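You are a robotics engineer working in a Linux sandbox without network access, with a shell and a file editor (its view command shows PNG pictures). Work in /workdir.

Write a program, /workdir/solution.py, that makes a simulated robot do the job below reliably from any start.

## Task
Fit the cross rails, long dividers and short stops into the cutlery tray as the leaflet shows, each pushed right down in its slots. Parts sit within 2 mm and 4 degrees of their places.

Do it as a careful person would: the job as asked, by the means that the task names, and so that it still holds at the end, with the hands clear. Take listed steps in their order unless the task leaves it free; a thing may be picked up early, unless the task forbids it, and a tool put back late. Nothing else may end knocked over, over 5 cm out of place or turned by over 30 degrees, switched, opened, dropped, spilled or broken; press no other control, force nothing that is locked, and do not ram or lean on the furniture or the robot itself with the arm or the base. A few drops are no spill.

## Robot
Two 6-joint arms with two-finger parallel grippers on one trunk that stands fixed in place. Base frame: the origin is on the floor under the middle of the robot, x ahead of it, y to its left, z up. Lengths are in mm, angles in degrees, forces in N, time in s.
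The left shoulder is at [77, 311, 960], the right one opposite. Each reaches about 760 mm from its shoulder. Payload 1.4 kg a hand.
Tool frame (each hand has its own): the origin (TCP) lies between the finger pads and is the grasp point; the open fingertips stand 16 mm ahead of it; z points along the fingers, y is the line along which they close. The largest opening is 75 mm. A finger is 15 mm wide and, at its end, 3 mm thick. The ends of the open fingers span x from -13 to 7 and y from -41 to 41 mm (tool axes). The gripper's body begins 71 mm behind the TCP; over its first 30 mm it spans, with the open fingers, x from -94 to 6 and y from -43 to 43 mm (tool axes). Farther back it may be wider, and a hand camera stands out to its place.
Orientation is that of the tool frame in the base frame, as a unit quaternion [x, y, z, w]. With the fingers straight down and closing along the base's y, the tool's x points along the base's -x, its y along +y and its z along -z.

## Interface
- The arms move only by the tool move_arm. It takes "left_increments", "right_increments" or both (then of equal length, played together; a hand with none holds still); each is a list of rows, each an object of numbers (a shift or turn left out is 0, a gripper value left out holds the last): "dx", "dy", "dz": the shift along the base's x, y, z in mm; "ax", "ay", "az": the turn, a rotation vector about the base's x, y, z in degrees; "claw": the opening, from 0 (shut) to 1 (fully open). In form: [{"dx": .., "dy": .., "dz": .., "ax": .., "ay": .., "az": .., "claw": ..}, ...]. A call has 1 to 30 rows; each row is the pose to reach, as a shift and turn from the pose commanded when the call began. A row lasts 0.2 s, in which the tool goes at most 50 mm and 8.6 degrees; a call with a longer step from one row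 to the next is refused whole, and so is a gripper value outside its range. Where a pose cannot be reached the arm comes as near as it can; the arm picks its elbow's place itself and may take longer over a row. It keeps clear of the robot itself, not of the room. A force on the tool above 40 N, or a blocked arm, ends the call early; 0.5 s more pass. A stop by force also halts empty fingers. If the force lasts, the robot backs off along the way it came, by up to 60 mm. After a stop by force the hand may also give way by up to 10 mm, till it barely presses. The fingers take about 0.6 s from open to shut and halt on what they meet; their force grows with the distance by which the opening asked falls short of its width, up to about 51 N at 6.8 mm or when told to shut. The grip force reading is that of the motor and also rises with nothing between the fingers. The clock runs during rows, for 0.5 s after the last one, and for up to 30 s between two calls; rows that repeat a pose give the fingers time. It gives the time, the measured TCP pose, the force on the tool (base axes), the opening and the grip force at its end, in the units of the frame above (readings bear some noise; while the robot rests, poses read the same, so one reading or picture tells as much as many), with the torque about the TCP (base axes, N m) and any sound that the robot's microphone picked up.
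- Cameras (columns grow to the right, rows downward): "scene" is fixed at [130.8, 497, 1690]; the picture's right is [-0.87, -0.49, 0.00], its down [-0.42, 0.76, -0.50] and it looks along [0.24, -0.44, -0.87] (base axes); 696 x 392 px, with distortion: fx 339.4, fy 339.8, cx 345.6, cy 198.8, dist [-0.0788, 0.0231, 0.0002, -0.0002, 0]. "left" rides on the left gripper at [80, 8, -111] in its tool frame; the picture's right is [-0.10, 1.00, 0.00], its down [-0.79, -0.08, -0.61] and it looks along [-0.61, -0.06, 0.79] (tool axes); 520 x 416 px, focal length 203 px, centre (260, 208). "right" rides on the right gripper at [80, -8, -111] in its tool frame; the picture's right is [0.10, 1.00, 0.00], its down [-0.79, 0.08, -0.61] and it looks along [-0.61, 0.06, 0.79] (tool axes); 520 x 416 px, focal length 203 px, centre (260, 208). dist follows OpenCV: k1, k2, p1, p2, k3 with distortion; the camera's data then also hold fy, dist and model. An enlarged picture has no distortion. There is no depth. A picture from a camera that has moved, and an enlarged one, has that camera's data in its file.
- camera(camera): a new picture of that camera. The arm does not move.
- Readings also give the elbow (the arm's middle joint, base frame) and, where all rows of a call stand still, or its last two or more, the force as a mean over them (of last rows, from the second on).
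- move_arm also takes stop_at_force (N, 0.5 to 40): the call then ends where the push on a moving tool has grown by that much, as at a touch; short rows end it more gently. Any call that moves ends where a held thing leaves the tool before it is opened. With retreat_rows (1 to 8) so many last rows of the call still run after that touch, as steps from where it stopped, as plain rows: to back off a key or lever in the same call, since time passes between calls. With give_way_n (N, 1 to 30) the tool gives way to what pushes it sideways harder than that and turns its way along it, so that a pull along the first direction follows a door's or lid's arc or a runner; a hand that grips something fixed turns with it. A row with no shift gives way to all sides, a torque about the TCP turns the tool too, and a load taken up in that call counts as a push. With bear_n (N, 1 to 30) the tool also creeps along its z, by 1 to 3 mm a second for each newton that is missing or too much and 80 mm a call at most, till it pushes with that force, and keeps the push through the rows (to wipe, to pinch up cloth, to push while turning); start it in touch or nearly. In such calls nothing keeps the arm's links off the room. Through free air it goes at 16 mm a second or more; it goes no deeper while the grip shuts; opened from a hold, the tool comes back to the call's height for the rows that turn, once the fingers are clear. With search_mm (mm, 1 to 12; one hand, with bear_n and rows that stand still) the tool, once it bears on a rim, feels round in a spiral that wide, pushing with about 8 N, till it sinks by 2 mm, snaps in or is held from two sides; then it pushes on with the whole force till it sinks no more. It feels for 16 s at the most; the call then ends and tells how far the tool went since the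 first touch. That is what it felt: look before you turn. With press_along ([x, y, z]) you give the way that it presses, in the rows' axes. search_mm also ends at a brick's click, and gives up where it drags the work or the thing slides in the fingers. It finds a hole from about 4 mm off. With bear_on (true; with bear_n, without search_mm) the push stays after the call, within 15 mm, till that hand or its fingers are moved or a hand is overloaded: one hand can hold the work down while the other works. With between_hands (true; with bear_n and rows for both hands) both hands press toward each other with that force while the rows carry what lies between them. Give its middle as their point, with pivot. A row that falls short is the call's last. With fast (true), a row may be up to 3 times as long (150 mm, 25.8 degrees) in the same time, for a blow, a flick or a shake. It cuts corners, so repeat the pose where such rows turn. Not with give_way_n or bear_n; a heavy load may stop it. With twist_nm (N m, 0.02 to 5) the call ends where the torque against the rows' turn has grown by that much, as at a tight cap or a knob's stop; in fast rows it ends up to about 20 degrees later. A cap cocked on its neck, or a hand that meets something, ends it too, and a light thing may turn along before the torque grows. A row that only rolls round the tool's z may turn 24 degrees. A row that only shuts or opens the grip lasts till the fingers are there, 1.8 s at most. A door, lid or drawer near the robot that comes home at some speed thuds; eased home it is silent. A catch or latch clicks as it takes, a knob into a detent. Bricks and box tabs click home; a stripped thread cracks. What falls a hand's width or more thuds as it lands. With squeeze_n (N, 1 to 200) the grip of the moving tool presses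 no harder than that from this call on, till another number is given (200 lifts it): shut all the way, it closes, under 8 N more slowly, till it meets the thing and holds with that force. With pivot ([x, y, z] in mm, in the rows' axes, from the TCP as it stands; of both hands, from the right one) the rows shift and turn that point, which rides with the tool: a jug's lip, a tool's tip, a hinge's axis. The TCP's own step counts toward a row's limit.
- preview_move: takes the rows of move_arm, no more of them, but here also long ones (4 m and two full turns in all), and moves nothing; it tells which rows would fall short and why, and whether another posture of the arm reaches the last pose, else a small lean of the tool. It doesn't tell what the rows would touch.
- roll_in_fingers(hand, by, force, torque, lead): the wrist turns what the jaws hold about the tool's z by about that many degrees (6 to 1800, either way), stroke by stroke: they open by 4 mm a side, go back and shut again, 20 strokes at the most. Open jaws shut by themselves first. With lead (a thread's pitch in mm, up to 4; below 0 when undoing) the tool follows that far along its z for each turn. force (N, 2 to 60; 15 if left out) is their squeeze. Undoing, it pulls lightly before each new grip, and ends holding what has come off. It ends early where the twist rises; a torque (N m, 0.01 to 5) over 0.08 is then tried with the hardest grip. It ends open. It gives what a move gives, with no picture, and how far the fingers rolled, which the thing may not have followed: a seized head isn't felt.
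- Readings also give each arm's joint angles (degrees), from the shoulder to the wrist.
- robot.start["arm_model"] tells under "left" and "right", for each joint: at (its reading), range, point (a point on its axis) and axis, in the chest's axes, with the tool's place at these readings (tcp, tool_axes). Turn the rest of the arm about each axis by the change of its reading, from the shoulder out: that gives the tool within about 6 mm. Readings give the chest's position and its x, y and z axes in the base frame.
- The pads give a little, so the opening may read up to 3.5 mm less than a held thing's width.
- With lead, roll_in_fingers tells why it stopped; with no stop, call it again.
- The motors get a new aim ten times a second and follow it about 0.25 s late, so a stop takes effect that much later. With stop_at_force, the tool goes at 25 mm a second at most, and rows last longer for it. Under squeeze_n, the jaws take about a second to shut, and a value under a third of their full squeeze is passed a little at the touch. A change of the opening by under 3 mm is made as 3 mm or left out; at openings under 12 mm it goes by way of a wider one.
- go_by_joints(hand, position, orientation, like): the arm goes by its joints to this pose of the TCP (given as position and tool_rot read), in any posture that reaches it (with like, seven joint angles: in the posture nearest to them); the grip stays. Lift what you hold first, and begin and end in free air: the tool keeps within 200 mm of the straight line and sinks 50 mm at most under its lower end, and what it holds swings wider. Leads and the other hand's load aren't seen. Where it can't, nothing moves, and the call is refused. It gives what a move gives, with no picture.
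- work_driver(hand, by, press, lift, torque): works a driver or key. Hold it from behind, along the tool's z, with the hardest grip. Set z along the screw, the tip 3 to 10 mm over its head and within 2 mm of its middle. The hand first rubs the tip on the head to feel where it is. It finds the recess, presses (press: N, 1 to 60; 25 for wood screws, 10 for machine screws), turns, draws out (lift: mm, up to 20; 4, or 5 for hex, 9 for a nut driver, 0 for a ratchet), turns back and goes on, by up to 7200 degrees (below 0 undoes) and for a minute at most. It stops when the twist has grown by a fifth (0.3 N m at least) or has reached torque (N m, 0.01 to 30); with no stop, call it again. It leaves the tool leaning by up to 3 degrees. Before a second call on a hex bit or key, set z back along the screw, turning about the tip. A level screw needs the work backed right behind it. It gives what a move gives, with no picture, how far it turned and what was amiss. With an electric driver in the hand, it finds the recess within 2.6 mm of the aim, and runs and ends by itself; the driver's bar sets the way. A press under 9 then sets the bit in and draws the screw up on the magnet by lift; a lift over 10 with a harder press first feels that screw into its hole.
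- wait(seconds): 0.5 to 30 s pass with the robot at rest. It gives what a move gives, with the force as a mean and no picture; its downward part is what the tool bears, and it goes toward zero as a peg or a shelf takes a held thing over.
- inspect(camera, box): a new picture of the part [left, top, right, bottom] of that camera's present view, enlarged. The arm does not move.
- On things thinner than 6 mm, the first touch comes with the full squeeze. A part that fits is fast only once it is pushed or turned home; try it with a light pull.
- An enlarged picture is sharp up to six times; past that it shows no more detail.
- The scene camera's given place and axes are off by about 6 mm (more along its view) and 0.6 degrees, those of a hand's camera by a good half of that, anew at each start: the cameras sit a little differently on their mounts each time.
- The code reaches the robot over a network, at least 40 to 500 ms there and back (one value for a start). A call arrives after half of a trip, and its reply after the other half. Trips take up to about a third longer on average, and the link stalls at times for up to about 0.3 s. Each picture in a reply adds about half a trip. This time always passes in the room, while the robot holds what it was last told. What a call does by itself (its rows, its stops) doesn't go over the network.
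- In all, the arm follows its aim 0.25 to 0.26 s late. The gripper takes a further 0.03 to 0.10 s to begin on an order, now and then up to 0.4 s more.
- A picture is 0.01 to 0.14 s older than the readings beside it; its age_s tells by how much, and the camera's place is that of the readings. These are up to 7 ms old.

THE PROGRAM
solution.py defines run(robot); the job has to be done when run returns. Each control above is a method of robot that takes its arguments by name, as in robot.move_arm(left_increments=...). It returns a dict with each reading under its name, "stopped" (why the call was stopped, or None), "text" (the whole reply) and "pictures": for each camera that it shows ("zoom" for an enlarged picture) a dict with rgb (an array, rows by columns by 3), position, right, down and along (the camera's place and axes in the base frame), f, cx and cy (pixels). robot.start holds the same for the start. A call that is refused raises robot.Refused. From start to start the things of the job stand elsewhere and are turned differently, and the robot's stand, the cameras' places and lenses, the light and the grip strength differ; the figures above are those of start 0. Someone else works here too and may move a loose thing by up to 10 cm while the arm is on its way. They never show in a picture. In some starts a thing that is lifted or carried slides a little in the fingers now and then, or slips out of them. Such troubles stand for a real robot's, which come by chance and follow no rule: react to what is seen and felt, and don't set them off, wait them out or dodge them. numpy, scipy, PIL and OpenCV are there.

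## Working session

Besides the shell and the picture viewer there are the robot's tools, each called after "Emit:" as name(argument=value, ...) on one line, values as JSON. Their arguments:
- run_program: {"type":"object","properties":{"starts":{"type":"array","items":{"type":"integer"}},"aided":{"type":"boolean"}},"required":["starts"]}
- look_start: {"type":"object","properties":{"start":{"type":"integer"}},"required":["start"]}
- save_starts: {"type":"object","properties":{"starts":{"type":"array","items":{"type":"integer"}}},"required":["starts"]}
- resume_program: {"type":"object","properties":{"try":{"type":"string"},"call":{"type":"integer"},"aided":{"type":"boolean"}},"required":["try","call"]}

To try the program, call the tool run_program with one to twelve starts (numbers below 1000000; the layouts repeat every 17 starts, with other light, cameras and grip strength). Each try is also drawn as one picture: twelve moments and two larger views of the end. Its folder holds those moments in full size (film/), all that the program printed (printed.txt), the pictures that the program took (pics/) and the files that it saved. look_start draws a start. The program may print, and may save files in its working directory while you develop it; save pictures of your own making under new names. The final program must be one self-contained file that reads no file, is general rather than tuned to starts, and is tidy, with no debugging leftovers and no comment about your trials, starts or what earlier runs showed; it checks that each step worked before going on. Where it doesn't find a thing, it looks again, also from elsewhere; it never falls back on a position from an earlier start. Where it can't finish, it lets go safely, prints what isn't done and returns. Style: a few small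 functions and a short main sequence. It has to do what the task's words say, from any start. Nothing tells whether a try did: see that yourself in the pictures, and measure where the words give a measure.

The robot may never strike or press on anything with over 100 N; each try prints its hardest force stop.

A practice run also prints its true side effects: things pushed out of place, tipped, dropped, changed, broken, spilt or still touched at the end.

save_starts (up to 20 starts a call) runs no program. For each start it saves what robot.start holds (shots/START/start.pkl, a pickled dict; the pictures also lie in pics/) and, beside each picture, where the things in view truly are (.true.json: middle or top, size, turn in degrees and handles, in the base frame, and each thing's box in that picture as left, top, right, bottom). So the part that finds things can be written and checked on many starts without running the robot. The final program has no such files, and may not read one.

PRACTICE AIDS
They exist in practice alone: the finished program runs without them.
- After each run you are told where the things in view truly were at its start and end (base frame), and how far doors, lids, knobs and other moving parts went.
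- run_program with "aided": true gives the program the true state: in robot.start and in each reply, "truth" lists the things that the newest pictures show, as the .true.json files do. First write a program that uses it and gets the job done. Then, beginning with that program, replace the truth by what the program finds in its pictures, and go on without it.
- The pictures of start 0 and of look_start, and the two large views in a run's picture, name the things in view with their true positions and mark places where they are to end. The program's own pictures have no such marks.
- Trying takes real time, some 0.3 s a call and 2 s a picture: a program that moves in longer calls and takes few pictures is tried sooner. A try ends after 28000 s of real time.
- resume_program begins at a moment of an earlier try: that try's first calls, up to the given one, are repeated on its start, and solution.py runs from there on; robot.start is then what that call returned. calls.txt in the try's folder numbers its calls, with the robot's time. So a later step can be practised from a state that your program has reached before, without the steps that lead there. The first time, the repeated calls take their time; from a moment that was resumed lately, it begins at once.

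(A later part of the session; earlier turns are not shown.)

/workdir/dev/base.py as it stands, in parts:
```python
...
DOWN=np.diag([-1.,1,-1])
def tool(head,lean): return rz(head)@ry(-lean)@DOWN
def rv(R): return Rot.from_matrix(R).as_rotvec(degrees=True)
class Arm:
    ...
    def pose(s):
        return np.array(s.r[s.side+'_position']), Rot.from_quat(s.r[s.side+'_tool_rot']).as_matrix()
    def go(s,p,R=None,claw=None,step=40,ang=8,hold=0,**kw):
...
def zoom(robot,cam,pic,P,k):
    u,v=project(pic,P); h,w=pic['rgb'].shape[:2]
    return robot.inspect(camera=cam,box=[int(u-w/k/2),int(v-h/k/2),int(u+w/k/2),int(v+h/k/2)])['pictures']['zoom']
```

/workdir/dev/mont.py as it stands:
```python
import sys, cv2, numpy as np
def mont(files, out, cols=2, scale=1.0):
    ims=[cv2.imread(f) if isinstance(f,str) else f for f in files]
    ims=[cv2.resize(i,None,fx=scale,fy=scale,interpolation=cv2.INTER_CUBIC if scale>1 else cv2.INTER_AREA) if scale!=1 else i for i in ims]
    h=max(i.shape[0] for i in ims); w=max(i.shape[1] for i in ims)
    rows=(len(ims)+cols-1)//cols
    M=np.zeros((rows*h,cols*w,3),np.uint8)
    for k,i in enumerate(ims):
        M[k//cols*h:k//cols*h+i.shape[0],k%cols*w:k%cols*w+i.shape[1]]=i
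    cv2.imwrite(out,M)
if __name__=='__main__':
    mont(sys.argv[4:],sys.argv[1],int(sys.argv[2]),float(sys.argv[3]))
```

Emit:
run_program(starts=[5])

```text
start 5: the program crashed; ended at 13 s after 14 calls; force stops 0; side effects: none; picture: runs/005_start5/film.png
truly, at the start (base frame, mm): cutlery tray middle [445.0, 35.0, 768.0], turned -90.0 degrees; cross rail middle [445.0, -120.0, 756.0], turned 0.0 degrees; cross rail middle [445.0, -160.0, 756.0], turned 0.0 degrees; long divider middle [445.0, -200.0, 770.0], turned -90.0 degrees; long divider middle [445.0, -240.0, 770.0], turned -90.0 degrees; long divider middle [434.0, -307.0, 765.0], turned -87.0 degrees; short stop middle [363.0, 207.0, 770.0], turned -90.0 degrees; short stop middle [418.0, 207.0, 770.0], turned -90.0 degrees; short stop middle [473.0, 207.0, 770.0], turned -90.0 degrees; short stop middle [528.0, 207.0, 770.0], turned -90.0 degrees; brown mailer right inner wall middle [395.0, 334.0, 741.0], turned to 0.0 degrees (shut 90.0, open 0.0); brown mailer right wall top middle [395.0, 367.0, 741.0], turned to 0.0 degrees (shut 90.0, open 0.0); brown mailer right front ear middle [309.0, 410.0, 741.0], turned to -0.0 degrees (shut 90.0, open 0.0); brown mailer right outer wall middle [395.0, 401.0, 741.0], turned to -0.0 degrees (shut 90.0, open 0.0); brown mailer right back ear middle [481.0, 410.0, 741.0], turned to 0.0 degrees (shut 90.0, open 0.0)
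truly, at the end (base frame, mm): cutlery tray middle [445.0, 35.0, 768.0], turned -90.0 degrees; cross rail middle [445.0, -120.0, 756.0], turned 0.0 degrees; cross rail middle [445.0, -160.0, 756.0], turned 0.0 degrees; long divider middle [445.0, -200.0, 770.0], turned -90.0 degrees; long divider middle [445.0, -240.0, 770.0], turned -90.0 degrees; long divider middle [434.0, -307.0, 765.0], turned -87.0 degrees; short stop middle [363.0, 207.0, 770.0], turned -90.0 degrees; short stop middle [418.0, 207.0, 770.0], turned -90.0 degrees; short stop middle [473.0, 207.0, 770.0], turned -90.0 degrees; short stop middle [528.0, 207.0, 770.0], turned -90.0 degrees; brown mailer right front ear middle [309.0, 410.0, 741.0], turned to -0.0 degrees (shut 90.0, open 0.0); brown mailer front wall middle [308.0, 520.0, 741.0], turned to 0.0 degrees (shut 90.0, open 0.0); brown mailer right outer wall middle [395.0, 401.0, 741.0], turned to -0.0 degrees (shut 90.0, open 0.0); brown mailer middle [395.0, 520.0, 741.0], turned -90.0 degrees; brown mailer right wall top middle [395.0, 367.0, 741.0], turned to 0.0 degrees (shut 90.0, open 0.0); brown mailer right inner wall middle [395.0, 334.0, 741.0], turned to 0.0 degrees (shut 90.0, open 0.0)
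truly, parts that move: brown mailer right inner wall turns from 90 (shut) to 0 (open) degrees: 0 at the start, 0 to 0 on the way, 0 at the end; brown mailer right wall top turns from 90 (shut) to 0 (open) degrees: 0 at the start, 0 to 0 on the way, 0 at the end; brown mailer right front ear turns from 90 (shut) to 0 (open) degrees: -0 at the start, -0 to -0 on the way, -0 at the end; brown mailer right outer wall turns from 90 (shut) to 0 (open) degrees: -0 at the start, -0 to -0 on the way, -0 at the end; brown mailer right back ear turns from 90 (shut) to 0 (open) degrees: 0 at the start, 0 to 0 on the way, 0 at the end; brown mailer front wall turns from 90 (shut) to 0 (open) degrees: 0 at the start, 0 to 0 on the way, 0 at the end
right cmd [ 250. -450. 1000.] err [-2.2 -0.6 -1.8] [-0.57  0.11 -0.11] F [-1.1, 0.9, -1.2] w 74.9 None
left cmd [ 250.  450. 1000.] err [-3.1 -3.1  0.1] [-0.34  0.11  0.11] F [0.1, -0.6, 0.0] w 74.9 None
right cmd [400.  35. 930.] err [-10.6 -38.5   6.7] [ 0.92 -0.34  0.11] F [-3.2, -1.5, -1.0] w 74.9 None
Traceback (most recent call last):
  File "solution.py", line 50, in run
    zoom(robot,'right',p,P,k)
    ~~~~^^^^^^^^^^^^^^^^^^^^^
  File "solution.py", line 40, in zoom
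    return robot.inspect(camera=cam,box=[int(u-w/k/2),int(v-h/k/2),int(u+w/k/2),int(v+h/k/2)])['pictures']['zoom']
           ~~~~~~~~~~~~~^^^^^^^^^^^^^^^^^^^^^^^^^^^^^^^^^^^^^^^^^^^^^^^^^^^^^^^^^^^^^^^^^^^^^^
Refused: -15 is not a number from 0 to 416
```

```bash
cd /workdir; ls runs/005_start5/pics/*.png; python3 dev/mont.py /tmp/a.png 2 1.3 $(ls runs/005_start5/pics/*zoom.png | head -8)
```

```text
runs/005_start5/pics/000_left.png
runs/005_start5/pics/000_right.png
runs/005_start5/pics/000_scene.png
runs/005_start5/pics/004_scene.png
runs/005_start5/pics/005_zoom.png
runs/005_start5/pics/006_zoom.png
runs/005_start5/pics/007_zoom.png
runs/005_start5/pics/008_zoom.png
runs/005_start5/pics/009_zoom.png
runs/005_start5/pics/010_zoom.png
runs/005_start5/pics/011_zoom.png
runs/005_start5/pics/012_zoom.png
runs/005_start5/pics/015_right.png
```

View /tmp/a.png

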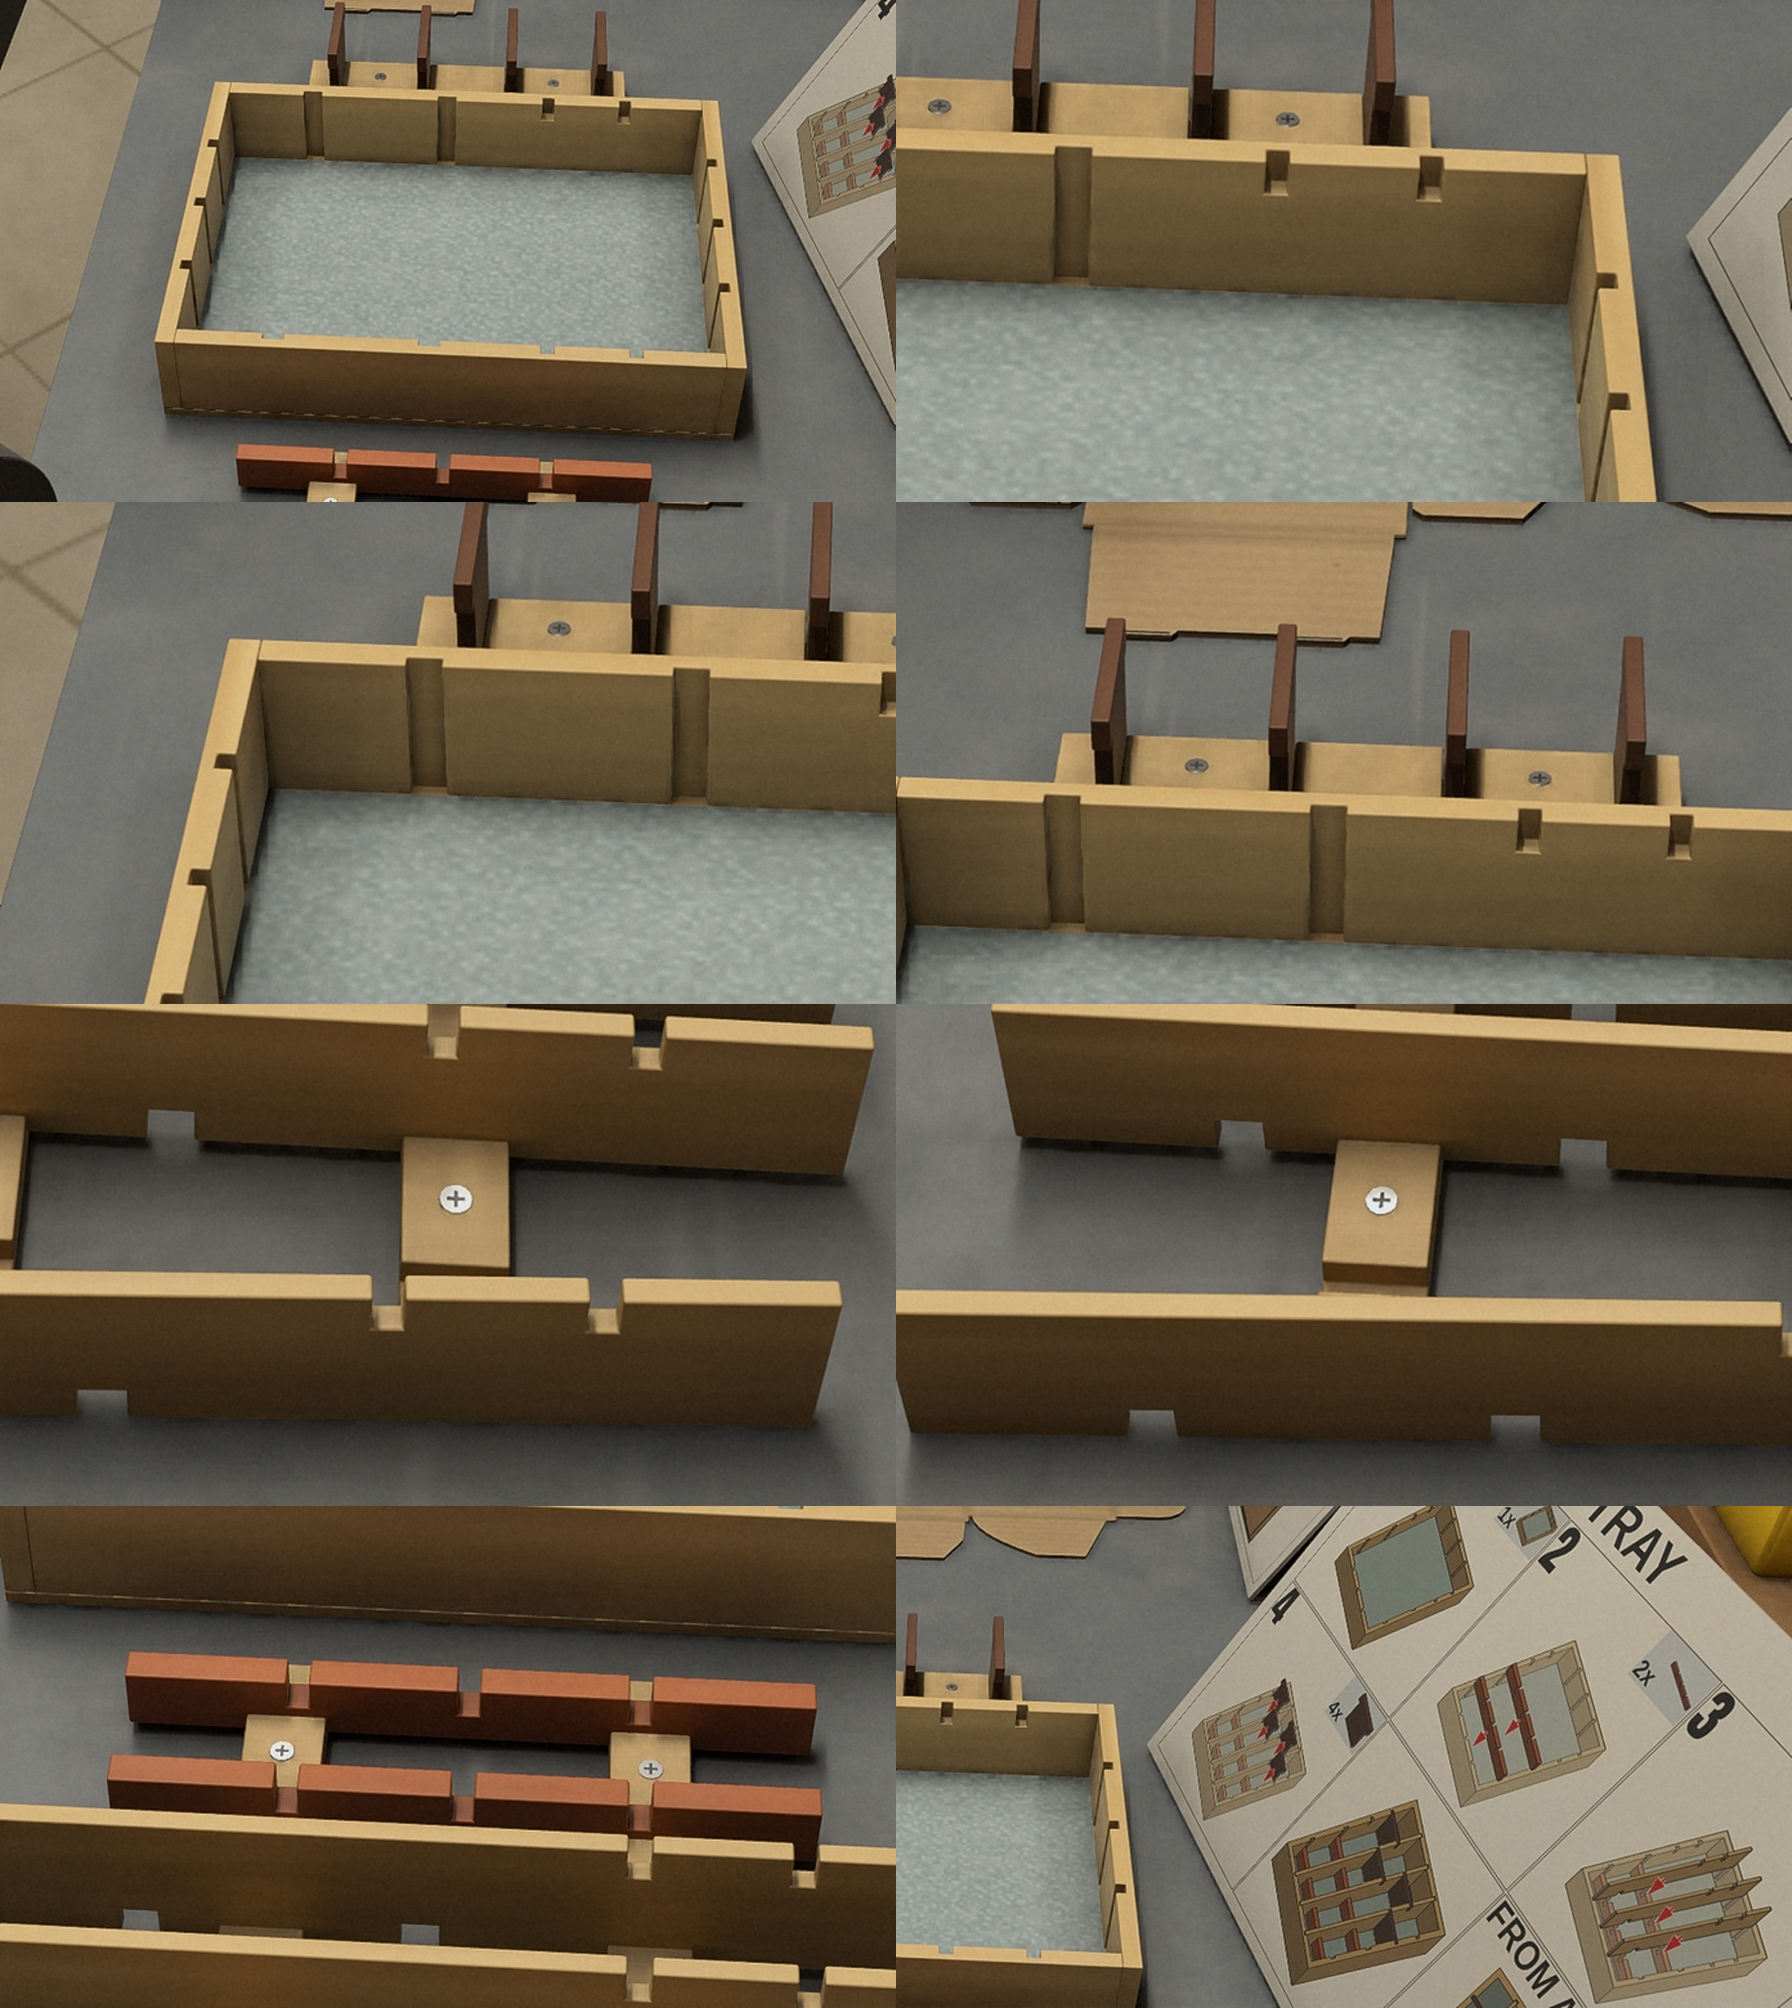

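```bash
cd /workdir; cat > dev/util.py <<'EOF'
import json, cv2, numpy as np
def load(f):
    f=f.replace('.png','')
    d=json.load(open(f+'.json'))
    for k in ('position','right','down','along'): d[k]=np.array(d[k],float)
    d['rgb']=cv2.imread(f+'.png')[:,:,::-1].copy()
    return d
def project(pic,P):
    d=np.asarray(P,float)-pic['position']
    z=d@pic['along']; x=(d@pic['right'])/z; y=(d@pic['down'])/z
    if 'dist' in pic:
        k=pic['dist']; r2=x*x+y*y; g=1+k[0]*r2+k[1]*r2*r2; x,y=x*g,y*g
    return np.stack([pic['cx']+pic['f']*x,pic['cy']+pic.get('fy',pic['f'])*y],-1)
def ortho(pic,o,ex,ey,xr,yr,s):
    X,Y=np.meshgrid(np.arange(xr[0],xr[1],1/s),np.arange(yr[0],yr[1],1/s))
    P=np.array(o,float)+X[...,None]*np.array(ex,float)+Y[...,None]*np.array(ey,float)
    uv=(project(pic,P)-0.5).astype(np.float32)
    return cv2.remap(pic['rgb'],uv[...,0],uv[...,1],cv2.INTER_CUBIC)
def profile_edges(im,row,s,x0,th=6,half=2):
    g=im[row-half:row+half+1].astype(float).mean(0)
    d=np.linalg.norm(cv2.GaussianBlur(np.gradient(g,axis=0),(1,5),1),axis=1)
    return [(round(x0+(i+(d[i-1]-d[i+1])/(2*(d[i-1]-2*d[i]+d[i+1])))/s,1),int(d[i])) for i in range(1,len(d)-1) if d[i]>th and d[i]>d[i-1] and d[i]>=d[i+1]]
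EOF
cat > /tmp/t.py <<'EOF'
import sys; sys.path.insert(0,'dev')
from util import *
from scipy.spatial.transform import Rotation as Rot
from scipy.optimize import least_squares
D='runs/005_start5/pics/'
p=load(D+'005_zoom')
# tray corners
uv=np.array([[217,83],[725,102],[755,373],[157,345],[166,416],[742,442]])/1.3
P=np.array([[295,145,796],[595,145,796],[595,-75,796],[295,-75,796],[295,-75,740],[595,-75,740]],float)
def adj(p,x):
    q=dict(p); R=Rot.from_rotvec(x[:3]/800).as_matrix()
    for k in('right','down','along'): q[k]=R@p[k]
    q['position']=p['position']+x[3:]; return q
r=least_squares(lambda x:np.r_[(project(adj(p,x),P)-uv).ravel(),x*0.03],np.zeros(6)); print(r.x,r.fun[:12].round(1))
L=lambda n:adj(load(D+n+'_zoom'),r.x)
s=4
ims=[]
for n in('006','007'):
    im=ortho(L(n),(445,135,796),(1,0,0),(0,0,-1),(-155,155),(-10,60),s); ims.append(im)
    print(n,'wall',profile_edges(im,(10+2)*s,s,-155,3))
for n in('009','010'):
    im=ortho(L(n),(445,-243,795),(1,0,0),(0,0,-1),(-155,155),(-10,60),s); ims.append(im)
    print(n,'div top',profile_edges(im,(10-1)*s,s,-155,4));print(n,'div bot',profile_edges(im,(10+44)*s,s,-155,3))
im=ortho(L('011'),(445,-125,767),(1,0,0),(0,0,-1),(-155,155),(-10,35),s); ims.append(im)
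print('rail',profile_edges(im,(10-2)*s,s,-155,4))
for im in ims:
    im[::10*s,:8]=255; im[:8,5*s::10*s]=255
cv2.imwrite('/tmp/a.png',np.vstack(ims)[:,:,::-1])
im=ortho(L('005'),(445,35,796),(0,1,0),(1,0,0),(-115,115),(-155,155),s)
print('end',profile_edges(im,(155-142)*s,s,-115,4)); print('end',profile_edges(im,(155+142)*s,s,-115,4))
EOF
python3 /tmp/t.py | sed 's/np.float64//g'
```

```text
[-2.45123052 -0.63668987  2.1499982  -3.71158825 -2.72787375  0.11343953] [ 0.2 -0.7 -0.1 -0.4  0.3 -2.1 -0.  -1.2  1.   2.  -1.3  2.5]
006 wall [((-62.6), 47), ((-15.9), 15), ((-14.7), 7), ((-6.5), 3), ((-4.8), 7), ((46.3), 27), ((47.5), 7), ((52.8), 20), ((91.4), 28), ((92.3), 7), ((97.7), 18), ((99.3), 3), ((138.6), 3), ((139.1), 4), ((140.3), 42), ((150.2), 38)]
007 wall [((-150.6), 27), ((-145.5), 3), ((-140.9), 59), ((-113.1), 3), ((-95.9), 15), ((-94.6), 5), ((-84.8), 9), ((-15.5), 12), ((-14.6), 9), ((-6.5), 3), ((-4.8), 17), ((46.5), 28), ((47.5), 8), ((50.8), 32)]
009 div top [((-10.8), 5), ((-8.8), 6), ((-8.1), 6), ((-5.4), 6), ((-2.8), 6), ((-1.9), 6), ((45.3), 40), ((52.6), 39), ((90.5), 79), ((97.1), 51), ((142.2), 37), ((147.2), 64)]
009 div bot [((-50.1), 28), ((-16.1), 23), ((-5.5), 31), ((143.1), 29), ((153.9), 55)]
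010 div top [((-143.8), 5), ((-141.7), 5), ((-140.2), 6), ((-138.2), 5), ((-137.5), 5), ((-135.7), 6), ((-133.8), 5), ((-131.8), 4), ((-131.1), 4), ((35.3), 98)]
010 div bot [((-144.6), 44), ((-96.9), 3), ((-95.3), 31), ((-85.6), 29), ((-17.0), 3), ((-16.1), 29), ((-5.5), 30), ((4.3), 3), ((37.4), 25)]
rail [((-141.8), 64), ((-103.4), 18), ((-55.5), 37), ((-54.5), 54), ((-53.9), 5), ((-48.6), 26), ((-47.9), 12), ((-4.3), 35), ((-3.5), 25), ((3.2), 20), ((46.7), 18), ((47.5), 33), ((48.6), 4), ((53.7), 39), ((54.5), 29), ((102.3), 22), ((126.0), 56)]
end [((-113.2), 4), ((-111.2), 45), ((-58.2), 8), ((-56.1), 47), ((-53.8), 4), ((-51.2), 6), ((-49.1), 48), ((-47.6), 9), ((-5.8), 14), ((-4.4), 52), ((-2.2), 7), ((0.7), 6), ((2.6), 38), ((4.5), 12), ((45.2), 9), ((47.6), 43), ((49.2), 10), ((52.3), 7), ((54.3), 35), ((56.3), 8), ((107.9), 6), ((109.5), 26)]
end [((-111.4), 37), ((-109.6), 5), ((-57.4), 7), ((-56.1), 53), ((-53.8), 4), ((-51.3), 4), ((-49.2), 41), ((-47.1), 4), ((-6.2), 16), ((-4.6), 42), ((-2.5), 7), ((2.5), 38), ((4.8), 4), ((45.7), 11), ((47.6), 35), ((49.5), 10), ((52.5), 4), ((54.4), 30), ((56.5), 6), ((108.0), 4), ((109.8), 16), ((112.2), 4)]
```

View /tmp/a.png

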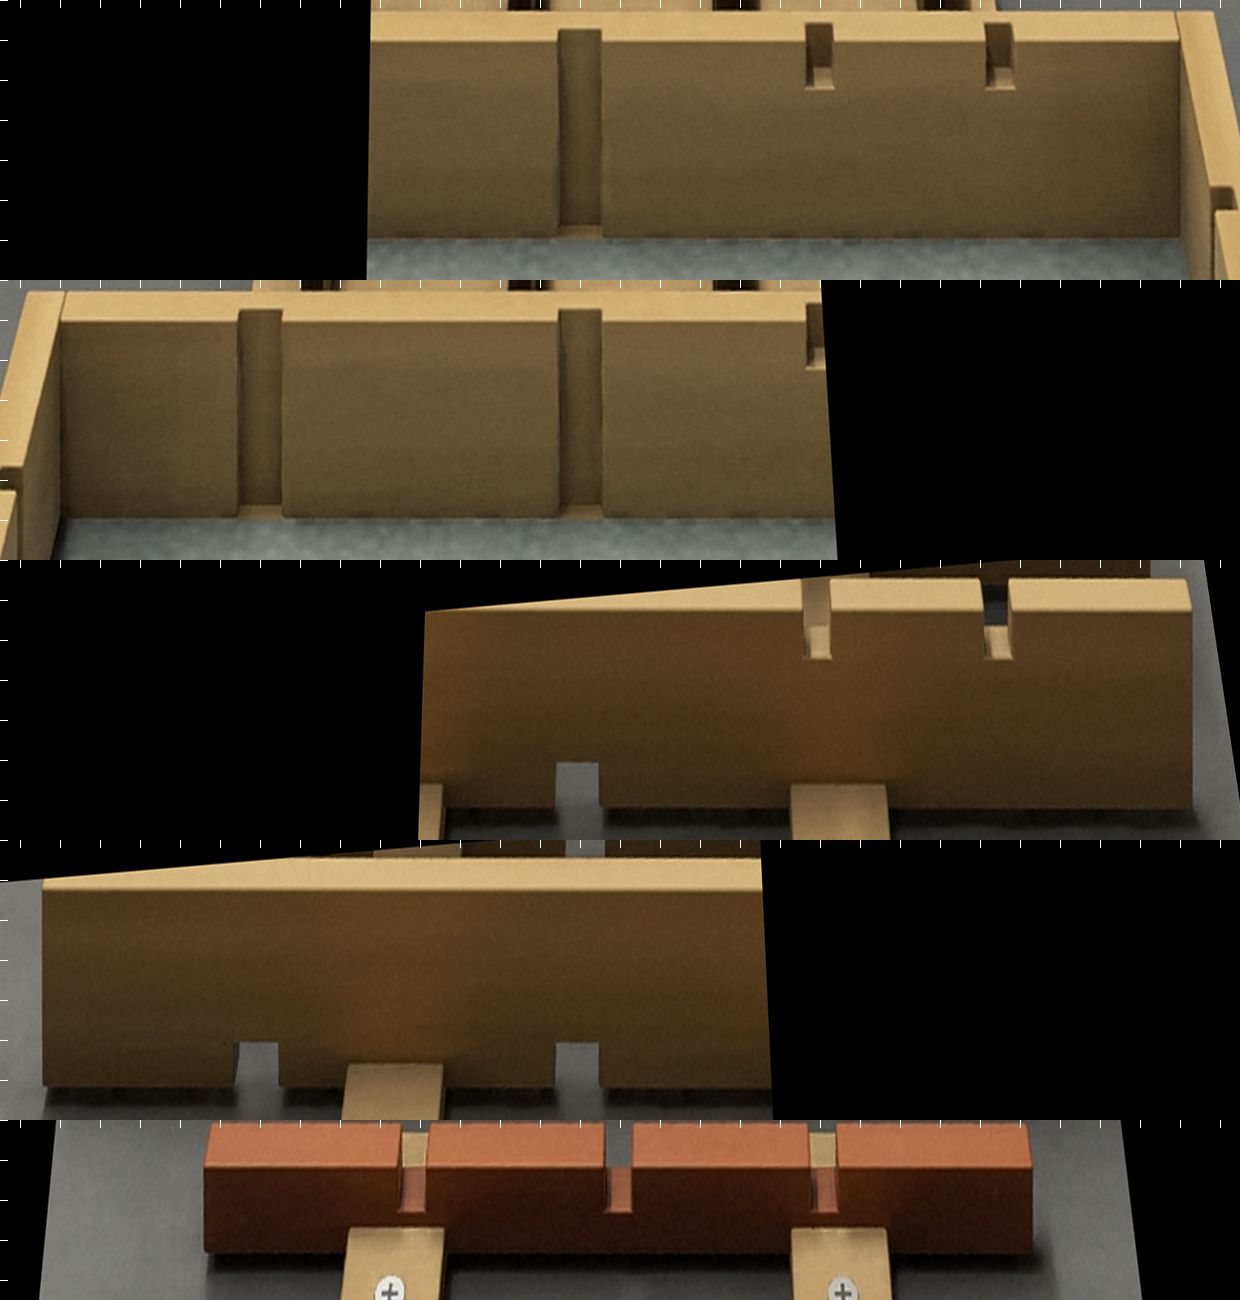

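```bash
cd /workdir; python3 - <<'EOF'
s=open('dev/base.py').read()
s=s.replace("""    return robot.inspect(camera=cam,box=[int(u-w/k/2),int(v-h/k/2),int(u+w/k/2),int(v+h/k/2)])['pictures']['zoom']""","""    u=np.clip(u,w/k/2,w-w/k/2); v=np.clip(v,h/k/2,h-h/k/2)
    return robot.inspect(camera=cam,box=[int(u-w/k/2),int(v-h/k/2),int(u+w/k/2),int(v+h/k/2)])['pictures']['zoom']""")
open('dev/base.py','w').write(s)
EOF
cat dev/base.py > solution.py; cat >> solution.py <<'EOF'
def run(robot):
    R=Arm(robot,'right'); L=Arm(robot,'left')
    def cam(c): return robot.camera(camera=c)['pictures'][c]
    L.go([250,200,1000],DOWN)
    R.go([400,-230,1000],tool(0,45))
    p=cam('right')
    zoom(robot,'right',p,(560,-270,800),4)
    R.go([300,-450,1000],tool(0,0))
    s=cam('scene')
    R.go([300,-330,900],tool(90,0),claw=0.08)
    zoom(robot,'scene',s,(300,-330,990),2)
    cam('right')
    R.go([300,-330,900],tool(0,0),claw=0.08)
    zoom(robot,'scene',s,(300,-330,990),2)
    L.go([300,60,880],tool(-15,10))
    p=cam('left')
    zoom(robot,'left',p,(263,7,770),3)
    zoom(robot,'left',p,(318,7,770),4)
    L.go([250,300,1000],DOWN)
    R.go([345,-200,900],tool(0,15))
    def rel(rows,tag):
        p0,Q0=R.pose()
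        R.r=robot.move_arm(right_increments=rows)
        p1,Q1=R.pose()
        print(tag,(p1-p0).round(1),rv(Q1@Q0.T).round(2),R.r['right_wrist_force'],R.r['right_joint angles'])
    rel([{'dx':0}]*3,'still')
    for ax in('dx','dy','dz'):
        for v in [1,1,1,1,-1,-1,-1,-1,-1,-1,.3,.3,.3,.3,.3,.3,5,-5]:
            rel([{ax:v}],ax+' %g'%v)
    for ax in('ax','az'):
        for v in [.3,.3,.3,.3,-.3,-.3,-.3,-.3,-.3,2,-2]:
            rel([{ax:v}],ax+' %g'%v)
EOF
```

```text
(no output)
```

Emit:
run_program(starts=[1])

```text
start 1: the program ran to its end; ended at 96 s after 94 calls; force stops 0; side effects: none; picture: runs/006_start1/film.png
truly, at the start (base frame, mm): cutlery tray middle [345.0, -165.0, 768.0], turned -90.0 degrees; cross rail middle [345.0, -320.0, 756.0], turned 0.0 degrees; cross rail middle [345.0, -360.0, 756.0], turned 0.0 degrees; long divider middle [345.0, -400.0, 770.0], turned -90.0 degrees; long divider middle [345.0, -440.0, 770.0], turned -90.0 degrees; long divider middle [385.0, -504.0, 765.0], turned -89.0 degrees; short stop middle [263.0, 7.0, 770.0], turned -90.0 degrees; short stop middle [318.0, 7.0, 770.0], turned -90.0 degrees; short stop middle [373.0, 7.0, 770.0], turned -90.0 degrees; short stop middle [428.0, 7.0, 770.0], turned -90.0 degrees; brown mailer right inner wall middle [295.0, 134.0, 741.0], turned to 0.0 degrees (shut 90.0, open 0.0); brown mailer right wall top middle [295.0, 167.0, 741.0], turned to 0.0 degrees (shut 90.0, open 0.0); brown mailer right outer wall middle [295.0, 201.0, 741.0], turned to -0.0 degrees (shut 90.0, open 0.0); brown mailer right front ear middle [209.0, 210.0, 741.0], turned to -0.0 degrees (shut 90.0, open 0.0); brown mailer right back ear middle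 [381.0, 210.0, 741.0], turned to 0.0 degrees (shut 90.0, open 0.0); brown mailer right lid wing middle [468.0, 220.0, 741.0], turned to 0.0 degrees (shut 90.0, open 0.0)
truly, at the end (base frame, mm): cutlery tray middle [345.0, -165.0, 768.0], turned -90.0 degrees; cross rail middle [345.0, -320.0, 756.0], turned 0.0 degrees; cross rail middle [345.0, -360.0, 756.0], turned 0.0 degrees; long divider middle [345.0, -400.0, 770.0], turned -90.0 degrees; long divider middle [345.0, -440.0, 770.0], turned -90.0 degrees; long divider middle [385.0, -504.0, 765.0], turned -89.0 degrees; short stop middle [263.0, 7.0, 770.0], turned -90.0 degrees; short stop middle [318.0, 7.0, 770.0], turned -90.0 degrees; short stop middle [373.0, 7.0, 770.0], turned -90.0 degrees; short stop middle [428.0, 7.0, 770.0], turned -90.0 degrees; brown mailer middle [295.0, 320.0, 741.0], turned -90.0 degrees; brown mailer right front ear middle [209.0, 210.0, 741.0], turned to -0.0 degrees (shut 90.0, open 0.0); brown mailer right outer wall middle [295.0, 201.0, 741.0], turned to -0.0 degrees (shut 90.0, open 0.0); brown mailer back wall middle [382.0, 320.0, 741.0], turned to -0.0 degrees (shut 90.0, open 0.0); brown mailer right wall top middle [295.0, 167.0, 741.0], turned to 0.0 degrees (shut 90.0, open 0.0); brown mailer left outer wall middle [295.0, 439.0, 741.0], turned to -0.0 degrees (shut 90.0, open 0.0)
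truly, parts that move: brown mailer right inner wall turns from 90 (shut) to 0 (open) degrees: 0 at the start, 0 to 0 on the way, 0 at the end; brown mailer right wall top turns from 90 (shut) to 0 (open) degrees: 0 at the start, 0 to 0 on the way, 0 at the end; brown mailer right outer wall turns from 90 (shut) to 0 (open) degrees: -0 at the start, -0 to -0 on the way, -0 at the end; brown mailer right front ear turns from 90 (shut) to 0 (open) degrees: -0 at the start, -0 to -0 on the way, -0 at the end; brown mailer right back ear turns from 90 (shut) to 0 (open) degrees: 0 at the start, 0 to 0 on the way, 0 at the end; brown mailer right lid wing turns from 90 (shut) to 0 (open) degrees: 0 at the start, 0 to 0 on the way, 0 at the end; brown mailer front wall turns from 90 (shut) to 0 (open) degrees: 0 at the start, 0 to 0 on the way, 0 at the end; brown mailer back wall turns from 90 (shut) to 0 (open) degrees: -0 at the start, -0 to -0 on the way, -0 at the end
43.7, 94.6, 18.8]
dz 0.3 [0. 0. 0.] [0. 0. 0.] [0.3, 0.3, 0.1] [19.1, 5.1, 0.0, 116.8, 43.7, 94.6, 18.8]
dz 5 [-2.1 -0.6  2.2] [-0.24  0.47  0.09] [-0.3, -0.4, -0.1] [19.0, 5.0, 0.0, 116.4, 44.8, 94.6, 18.8]
dz -5 [ 2.1  0.6 -0.4] [ 0.24 -0.47 -0.09] [1.2, 0.7, -0.6] [19.0, 5.0, 0.0, 116.5, 44.2, 94.6, 18.8]
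ax 0.3 [0.  0.1 0. ] [0. 0. 0.] [-0.3, 0.0, 0.4] [19.1, 5.0, 0.0, 116.5, 44.2, 94.6, 18.8]
ax 0.3 [ 0.2  0.  -1.4] [ 0.13  0.   -0.1 ] [0.1, 0.9, 0.1] [19.0, 5.0, 0.0, 116.8, 43.7, 94.4, 18.8]
ax 0.3 [-0.1 -0.5  0.4] [ 0.58  0.13 -0.04] [0.4, 0.9, -0.1] [18.5, 5.0, 0.0, 116.8, 43.7, 93.8, 18.6]
ax 0.3 [0. 0. 0.] [0. 0. 0.] [0.5, 0.4, 0.4] [18.5, 5.0, 0.0, 116.8, 43.7, 93.8, 18.6]
ax -0.3 [0. 0. 0.] [0. 0. 0.] [1.6, -0.2, 0.4] [18.5, 5.0, 0.0, 116.8, 43.7, 93.8, 18.6]
ax -0.3 [-0.1  0.1  0. ] [-0.13 -0.    0.1 ] [0.4, -0.3, 0.4] [18.6, 5.0, 0.0, 116.8, 43.7, 93.9, 18.6]
ax -0.3 [ 0.3 -0.3  0.1] [-0.45 -0.13 -0.06] [0.6, 1.5, 0.1] [18.8, 5.0, 0.0, 116.8, 43.7, 94.5, 18.7]
ax -0.3 [-0.2  0.1 -0.4] [ 0.11 -0.    0.02] [0.4, 0.3, 0.4] [18.8, 5.0, 0.0, 116.9, 43.6, 94.4, 18.7]
ax -0.3 [-1.   0.1 -0.3] [-0.36  0.13  0.07] [-0.8, -0.4, -0.4] [19.1, 5.0, 0.0, 116.9, 43.9, 94.7, 18.8]
ax 2 [ 1.   0.5 -0.3] [ 1.52 -0.02 -0.15] [2.9, 1.1, 1.2] [18.3, 4.8, 0.0, 117.2, 43.3, 93.2, 18.6]
ax -2 [-1.2 -1.1  0.1] [-1.85 -0.22 -0.01] [-1.6, -1.2, -0.7] [19.1, 4.9, 0.0, 117.1, 43.8, 95.0, 19.0]
az 0.3 [ 0.  -0.4 -0.1] [0.07 0.11 0.36] [-0.6, 0.1, -0.5] [19.0, 4.9, 0.0, 117.1, 43.7, 94.9, 18.6]
az 0.3 [ 0.5 -0.4 -0.2] [-0.03  0.11  0.23] [-1.8, -1.1, -1.0] [19.0, 5.0, 0.0, 117.0, 43.7, 94.9, 18.3]
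az 0.3 [-0.2  0.3  0.1] [-0.03 -0.11  0.23] [-0.6, 0.2, 0.7] [19.1, 4.9, 0.0, 117.1, 43.7, 94.9, 18.2]
az 0.3 [ 0.  -0.1  0. ] [-0.01 -0.11  0.11] [-0.4, -0.9, 0.4] [19.1, 4.9, 0.0, 117.1, 43.7, 94.9, 18.0]
az -0.3 [0.1 0.  0. ] [0. 0. 0.] [-0.4, -0.3, -0.8] [19.1, 4.9, 0.0, 117.1, 43.7, 94.9, 18.0]
az -0.3 [-0.2  1.   0.2] [0. 0. 0.] [0.0, -0.5, -0.3] [19.2, 5.0, 0.0, 117.0, 43.7, 94.9, 18.1]
az -0.3 [0.3 0.  0. ] [-0.07  0.11 -0.36] [0.2, -0.4, 0.2] [19.2, 5.0, 0.0, 117.0, 43.7, 94.9, 18.4]
az -0.3 [0. 0. 0.] [0. 0. 0.] [0.1, -0.6, -0.1] [19.2, 5.0, 0.0, 116.9, 43.7, 94.9, 18.4]
az -0.3 [0.  0.4 0.1] [ 0.17 -0.   -0.44] [0.3, -1.1, -0.5] [19.2, 5.0, 0.0, 116.9, 43.7, 94.9, 18.8]
az 2 [-0.3 -0.2  0.1] [-0.1  -0.    1.61] [1.9, 0.2, -0.3] [19.3, 5.0, 0.0, 117.0, 43.7, 94.7, 17.4]
az -2 [ 0.4 -0.4  0. ] [ 0.1   0.   -1.61] [2.1, 1.1, 0.6] [19.1, 5.0, 0.0, 117.0, 43.8, 95.0, 18.9]
```

```bash
cd /workdir; head -64 runs/006_start1/printed.txt | cut -c1-170; python3 dev/mont.py /tmp/a.png 3 0.9 $(ls runs/006_start1/pics/*.png | grep -v 000_ | grep -v scene)
```

```text
left cmd [ 250.  200. 1000.] err [ 0.8 -1.8 -0.3] [ 0.   -0.11  0.  ] F [0.6, -0.4, 1.6] w 75.0 None
right cmd [ 400. -230. 1000.] err [ 0.  -0.7  0. ] [-0.19  0.48  0.17] F [2.0, -0.6, 1.7] w 75.0 None
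right cmd [ 300. -450. 1000.] err [-0.6  1.9  0.5] [ 0.   -0.92  0.  ] F [-2.6, 1.5, -2.0] w 75.0 None
right cmd [ 300. -330.  900.] err [ 0.7 -0.6 -0.2] [-0.16  0.   -0.4 ] F [2.7, 0.0, 0.5] w 6.2 None
right cmd [ 300. -330.  900.] err [-0.9  0.4 -1. ] [-0.23  0.34  0.57] F [-1.0, -0.2, -0.3] w 6.2 None
left cmd [300.  60. 880.] err [-1.3  3.3  2.4] [-0.05  0.29  0.23] F [-1.3, 1.5, -0.4] w 75.0 None
left cmd [ 250.  300. 1000.] err [ 0.2 -1.6 -3.7] [ 0.46  0.34 -0.46] F [0.0, -0.2, -1.3] w 75.0 None
right cmd [ 345. -200.  900.] err [-0.8 -1.6  2.3] [ 0.58  0.41 -0.04] F [-0.7, -1.1, -0.7] w 6.2 None
still [-0.2  0.4  0.1] [0. 0. 0.] [-1.0, -0.9, 0.2] [18.8, 4.9, 0.0, 116.6, 44.5, 94.1, 18.4]
dx 1 [0. 0. 0.] [0. 0. 0.] [-1.5, -0.2, -0.5] [18.8, 4.9, 0.0, 116.6, 44.5, 94.1, 18.4]
dx 1 [ 1.1  0.4 -1.5] [0.   0.23 0.  ] [-1.1, -0.2, -0.9] [18.8, 5.4, 0.0, 116.4, 44.4, 94.1, 18.4]
dx 1 [ 1.2 -0.6 -0.4] [ 0.01  0.   -0.11] [-0.6, -0.7, 0.3] [18.7, 5.6, 0.0, 116.2, 44.3, 94.1, 18.4]
dx 1 [1.9 1.7 0.9] [-0.01 -0.23  0.11] [0.9, -0.3, 1.2] [18.8, 5.9, 0.0, 115.7, 44.3, 94.1, 18.4]
dx -1 [ 0.1 -0.3  0.1] [0. 0. 0.] [0.2, 0.2, -0.4] [18.7, 5.9, 0.0, 115.7, 44.3, 94.1, 18.4]
dx -1 [-0.4  0.  -0.1] [0. 0. 0.] [0.8, 1.5, 0.4] [18.8, 5.9, 0.0, 115.8, 44.3, 94.1, 18.4]
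dx -1 [-0.8 -0.4 -0.9] [0.   0.23 0.  ] [-0.5, 0.3, 0.1] [18.8, 5.9, 0.0, 115.9, 44.3, 94.1, 18.4]
dx -1 [-1.4 -0.3 -0.1] [-0.   -0.11 -0.  ] [2.4, 0.4, 0.7] [18.8, 5.5, 0.0, 116.3, 44.2, 94.1, 18.4]
dx -1 [-0.8 -0.2  0.4] [0. 0. 0.] [-1.2, -0.9, -1.0] [18.8, 5.3, 0.0, 116.6, 44.2, 94.1, 18.5]
dx -1 [-0.8 -0.3 -0.5] [0.   0.11 0.  ] [1.3, -0.3, -0.6] [18.8, 5.2, 0.0, 116.8, 44.2, 94.1, 18.5]
dx 0.3 [-0.1  0.3  0.2] [-0.   -0.11 -0.  ] [0.0, -0.8, -0.3] [18.9, 5.2, 0.0, 116.7, 44.2, 94.1, 18.5]
dx 0.3 [0. 0. 0.] [0. 0. 0.] [0.8, -0.5, -1.1] [18.9, 5.2, 0.0, 116.8, 44.2, 94.1, 18.5]
dx 0.3 [ 0.  -0.1  0. ] [0. 0. 0.] [-0.2, 0.0, -0.4] [18.9, 5.2, 0.0, 116.7, 44.2, 94.1, 18.5]
dx 0.3 [0.1 0.  0. ] [0. 0. 0.] [0.2, 0.7, 0.1] [18.9, 5.2, 0.0, 116.7, 44.2, 94.1, 18.5]
dx 0.3 [0.1 0.5 0. ] [0. 0. 0.] [0.0, -0.6, 0.5] [18.9, 5.2, 0.0, 116.7, 44.1, 94.2, 18.6]
dx 0.3 [0. 0. 0.] [0. 0. 0.] [-0.9, 0.0, -0.4] [18.9, 5.2, 0.0, 116.7, 44.1, 94.2, 18.6]
dx 5 [5.4 0.3 0.4] [ 0.14 -0.23 -0.21] [-0.7, 0.3, -0.1] [18.7, 6.0, 0.0, 115.7, 44.1, 94.1, 18.5]
dx -5 [-3.7 -0.8 -0.4] [-0.24  0.23  0.09] [2.3, 1.2, 0.0] [18.8, 5.5, 0.0, 116.4, 44.1, 94.2, 18.5]
dy 1 [-0.7  0.6 -0.5] [-0.13 -0.11  0.1 ] [1.3, 0.2, 0.8] [19.0, 5.4, 0.0, 116.6, 44.0, 94.4, 18.6]
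dy 1 [-0.3  0.8  0.3] [0. 0. 0.] [-0.6, -0.6, -0.3] [19.2, 5.4, 0.0, 116.6, 44.0, 94.4, 18.8]
dy 1 [-0.3  1.7 -0.3] [ 0.11 -0.    0.01] [-0.4, -0.4, -0.2] [19.5, 5.4, 0.0, 116.6, 44.0, 94.5, 19.1]
dy 1 [0.1 0.  0. ] [0. 0. 0.] [-0.4, 1.2, -0.3] [19.4, 5.4, 0.0, 116.6, 44.0, 94.4, 19.1]
dy -1 [0.  0.  0.1] [0. 0. 0.] [0.2, -0.5, -0.6] [19.4, 5.4, 0.0, 116.6, 44.0, 94.4, 19.1]
dy -1 [ 0.1 -0.3  0. ] [ 0.01 -0.11 -0.11] [1.2, 0.2, 0.2] [19.4, 5.4, 0.0, 116.6, 44.0, 94.4, 19.1]
dy -1 [ 0.2 -1.2  0. ] [-0.1   0.   -0.13] [-0.2, 0.2, -0.3] [19.2, 5.4, 0.0, 116.6, 44.0, 94.4, 19.0]
dy -1 [ 0.  -0.4  0. ] [0. 0. 0.] [0.6, 0.7, 1.1] [19.1, 5.4, 0.0, 116.6, 44.0, 94.4, 18.9]
dy -1 [ 0.7 -0.8  0. ] [ 0.11 -0.11  0.01] [-1.0, 0.2, 0.5] [19.0, 5.3, 0.0, 116.6, 44.0, 94.4, 18.7]
dy -1 [-0.3 -0.7  0.1] [-0.13  0.11  0.1 ] [0.9, 1.1, -0.7] [18.8, 5.3, 0.0, 116.7, 43.9, 94.4, 18.6]
dy 0.3 [ 0.  -0.1  0. ] [0. 0. 0.] [0.1, 0.3, 0.0] [18.8, 5.3, 0.0, 116.7, 43.9, 94.4, 18.6]
dy 0.3 [-0.1  0.   0. ] [0. 0. 0.] [0.7, 0.1, 0.5] [18.8, 5.3, 0.0, 116.7, 43.9, 94.4, 18.6]
dy 0.3 [0. 0. 0.] [0. 0. 0.] [0.5, 0.8, -0.6] [18.8, 5.3, 0.0, 116.7, 43.9, 94.4, 18.6]
dy 0.3 [-0.2  0.5  0. ] [0. 0. 0.] [0.6, 0.7, 0.3] [18.9, 5.3, 0.0, 116.7, 44.0, 94.4, 18.6]
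dy 0.3 [0. 0. 0.] [0. 0. 0.] [0.9, -0.1, -0.6] [18.9, 5.2, 0.0, 116.7, 44.0, 94.4, 18.6]
dy 0.3 [0. 0. 0.] [0. 0. 0.] [-0.4, 0.2, 0.5] [18.9, 5.2, 0.0, 116.7, 44.0, 94.4, 18.6]
dy 5 [-0.5  4.   0.3] [-0.   -0.23 -0.  ] [-0.2, -0.9, -0.5] [19.7, 5.3, 0.0, 116.6, 44.0, 94.6, 19.4]
dy -5 [ 0.6 -2.6  0.3] [0. 0. 0.] [0.3, 0.2, -0.7] [19.2, 5.2, 0.0, 116.6, 44.0, 94.6, 18.9]
dz 1 [ 0.  -0.2 -0.1] [0. 0. 0.] [-0.2, -0.8, -0.6] [19.2, 5.3, 0.0, 116.6, 44.0, 94.6, 18.9]
dz 1 [-0.3 -0.6  0. ] [-0.11  0.11 -0.01] [0.4, 0.0, 0.1] [19.1, 5.2, 0.0, 116.6, 44.1, 94.6, 18.9]
dz 1 [0.  0.4 0.5] [0.   0.11 0.  ] [0.0, 0.2, -0.6] [19.2, 5.2, 0.0, 116.5, 44.3, 94.6, 18.9]
dz 1 [-0.5 -0.7  0.8] [0. 0. 0.] [-1.0, -0.6, -1.3] [19.2, 5.1, 0.0, 116.4, 44.5, 94.6, 18.8]
dz -1 [ 0.1 -0.3  0. ] [0. 0. 0.] [0.7, 0.4, 0.0] [19.1, 5.1, 0.0, 116.4, 44.5, 94.6, 18.8]
dz -1 [ 0.  -0.1 -0.1] [0. 0. 0.] [-0.5, 1.4, 1.0] [19.1, 5.1, 0.0, 116.5, 44.5, 94.6, 18.8]
dz -1 [0.3 0.1 0. ] [-0.   -0.11 -0.  ] [0.2, 0.1, 0.4] [19.1, 5.1, 0.0, 116.5, 44.4, 94.6, 18.8]
dz -1 [0.8 0.7 0.1] [ 0.01 -0.11 -0.11] [0.3, 0.3, 0.2] [19.1, 5.1, 0.0, 116.5, 44.2, 94.6, 18.8]
dz -1 [-0.7 -0.4 -1.1] [0. 0. 0.] [0.7, 0.7, -0.5] [19.1, 5.1, 0.0, 116.8, 43.9, 94.6, 18.8]
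dz -1 [ 0.9  0.1 -0.4] [ 0.11 -0.13  0.01] [-0.3, -0.5, 0.4] [19.1, 5.1, 0.0, 116.8, 43.7, 94.6, 18.8]
dz 0.3 [0.  0.  0.1] [0. 0. 0.] [0.2, 0.9, 0.5] [19.1, 5.1, 0.0, 116.8, 43.7, 94.6, 18.8]
dz 0.3 [ 0.   0.  -0.1] [0. 0. 0.] [0.2, 0.0, 0.7] [19.1, 5.1, 0.0, 116.8, 43.7, 94.6, 18.8]
dz 0.3 [-0.1 -0.1  0. ] [0. 0. 0.] [0.3, 0.8, 0.0] [19.1, 5.1, 0.0, 116.8, 43.7, 94.6, 18.8]
dz 0.3 [0. 0. 0.] [0. 0. 0.] [0.0, 0.1, 0.1] [19.1, 5.1, 0.0, 116.8, 43.7, 94.6, 18.8]
dz 0.3 [0. 0. 0.] [0. 0. 0.] [-0.8, 0.7, 0.9] [19.1, 5.1, 0.0, 116.8, 43.7, 94.6, 18.8]
dz 0.3 [0. 0. 0.] [0. 0. 0.] [0.3, 0.3, 0.1] [19.1, 5.1, 0.0, 116.8, 43.7, 94.6, 18.8]
dz 5 [-2.1 -0.6  2.2] [-0.24  0.47  0.09] [-0.3, -0.4, -0.1] [19.0, 5.0, 0.0, 116.4, 44.8, 94.6, 18.8]
dz -5 [ 2.1  0.6 -0.4] [ 0.24 -0.47 -0.09] [1.2, 0.7, -0.6] [19.0, 5.0, 0.0, 116.5, 44.2, 94.6, 18.8]
ax 0.3 [0.  0.1 0. ] [0. 0. 0.] [-0.3, 0.0, 0.4] [19.1, 5.0, 0.0, 116.5, 44.2, 94.6, 18.8]
```

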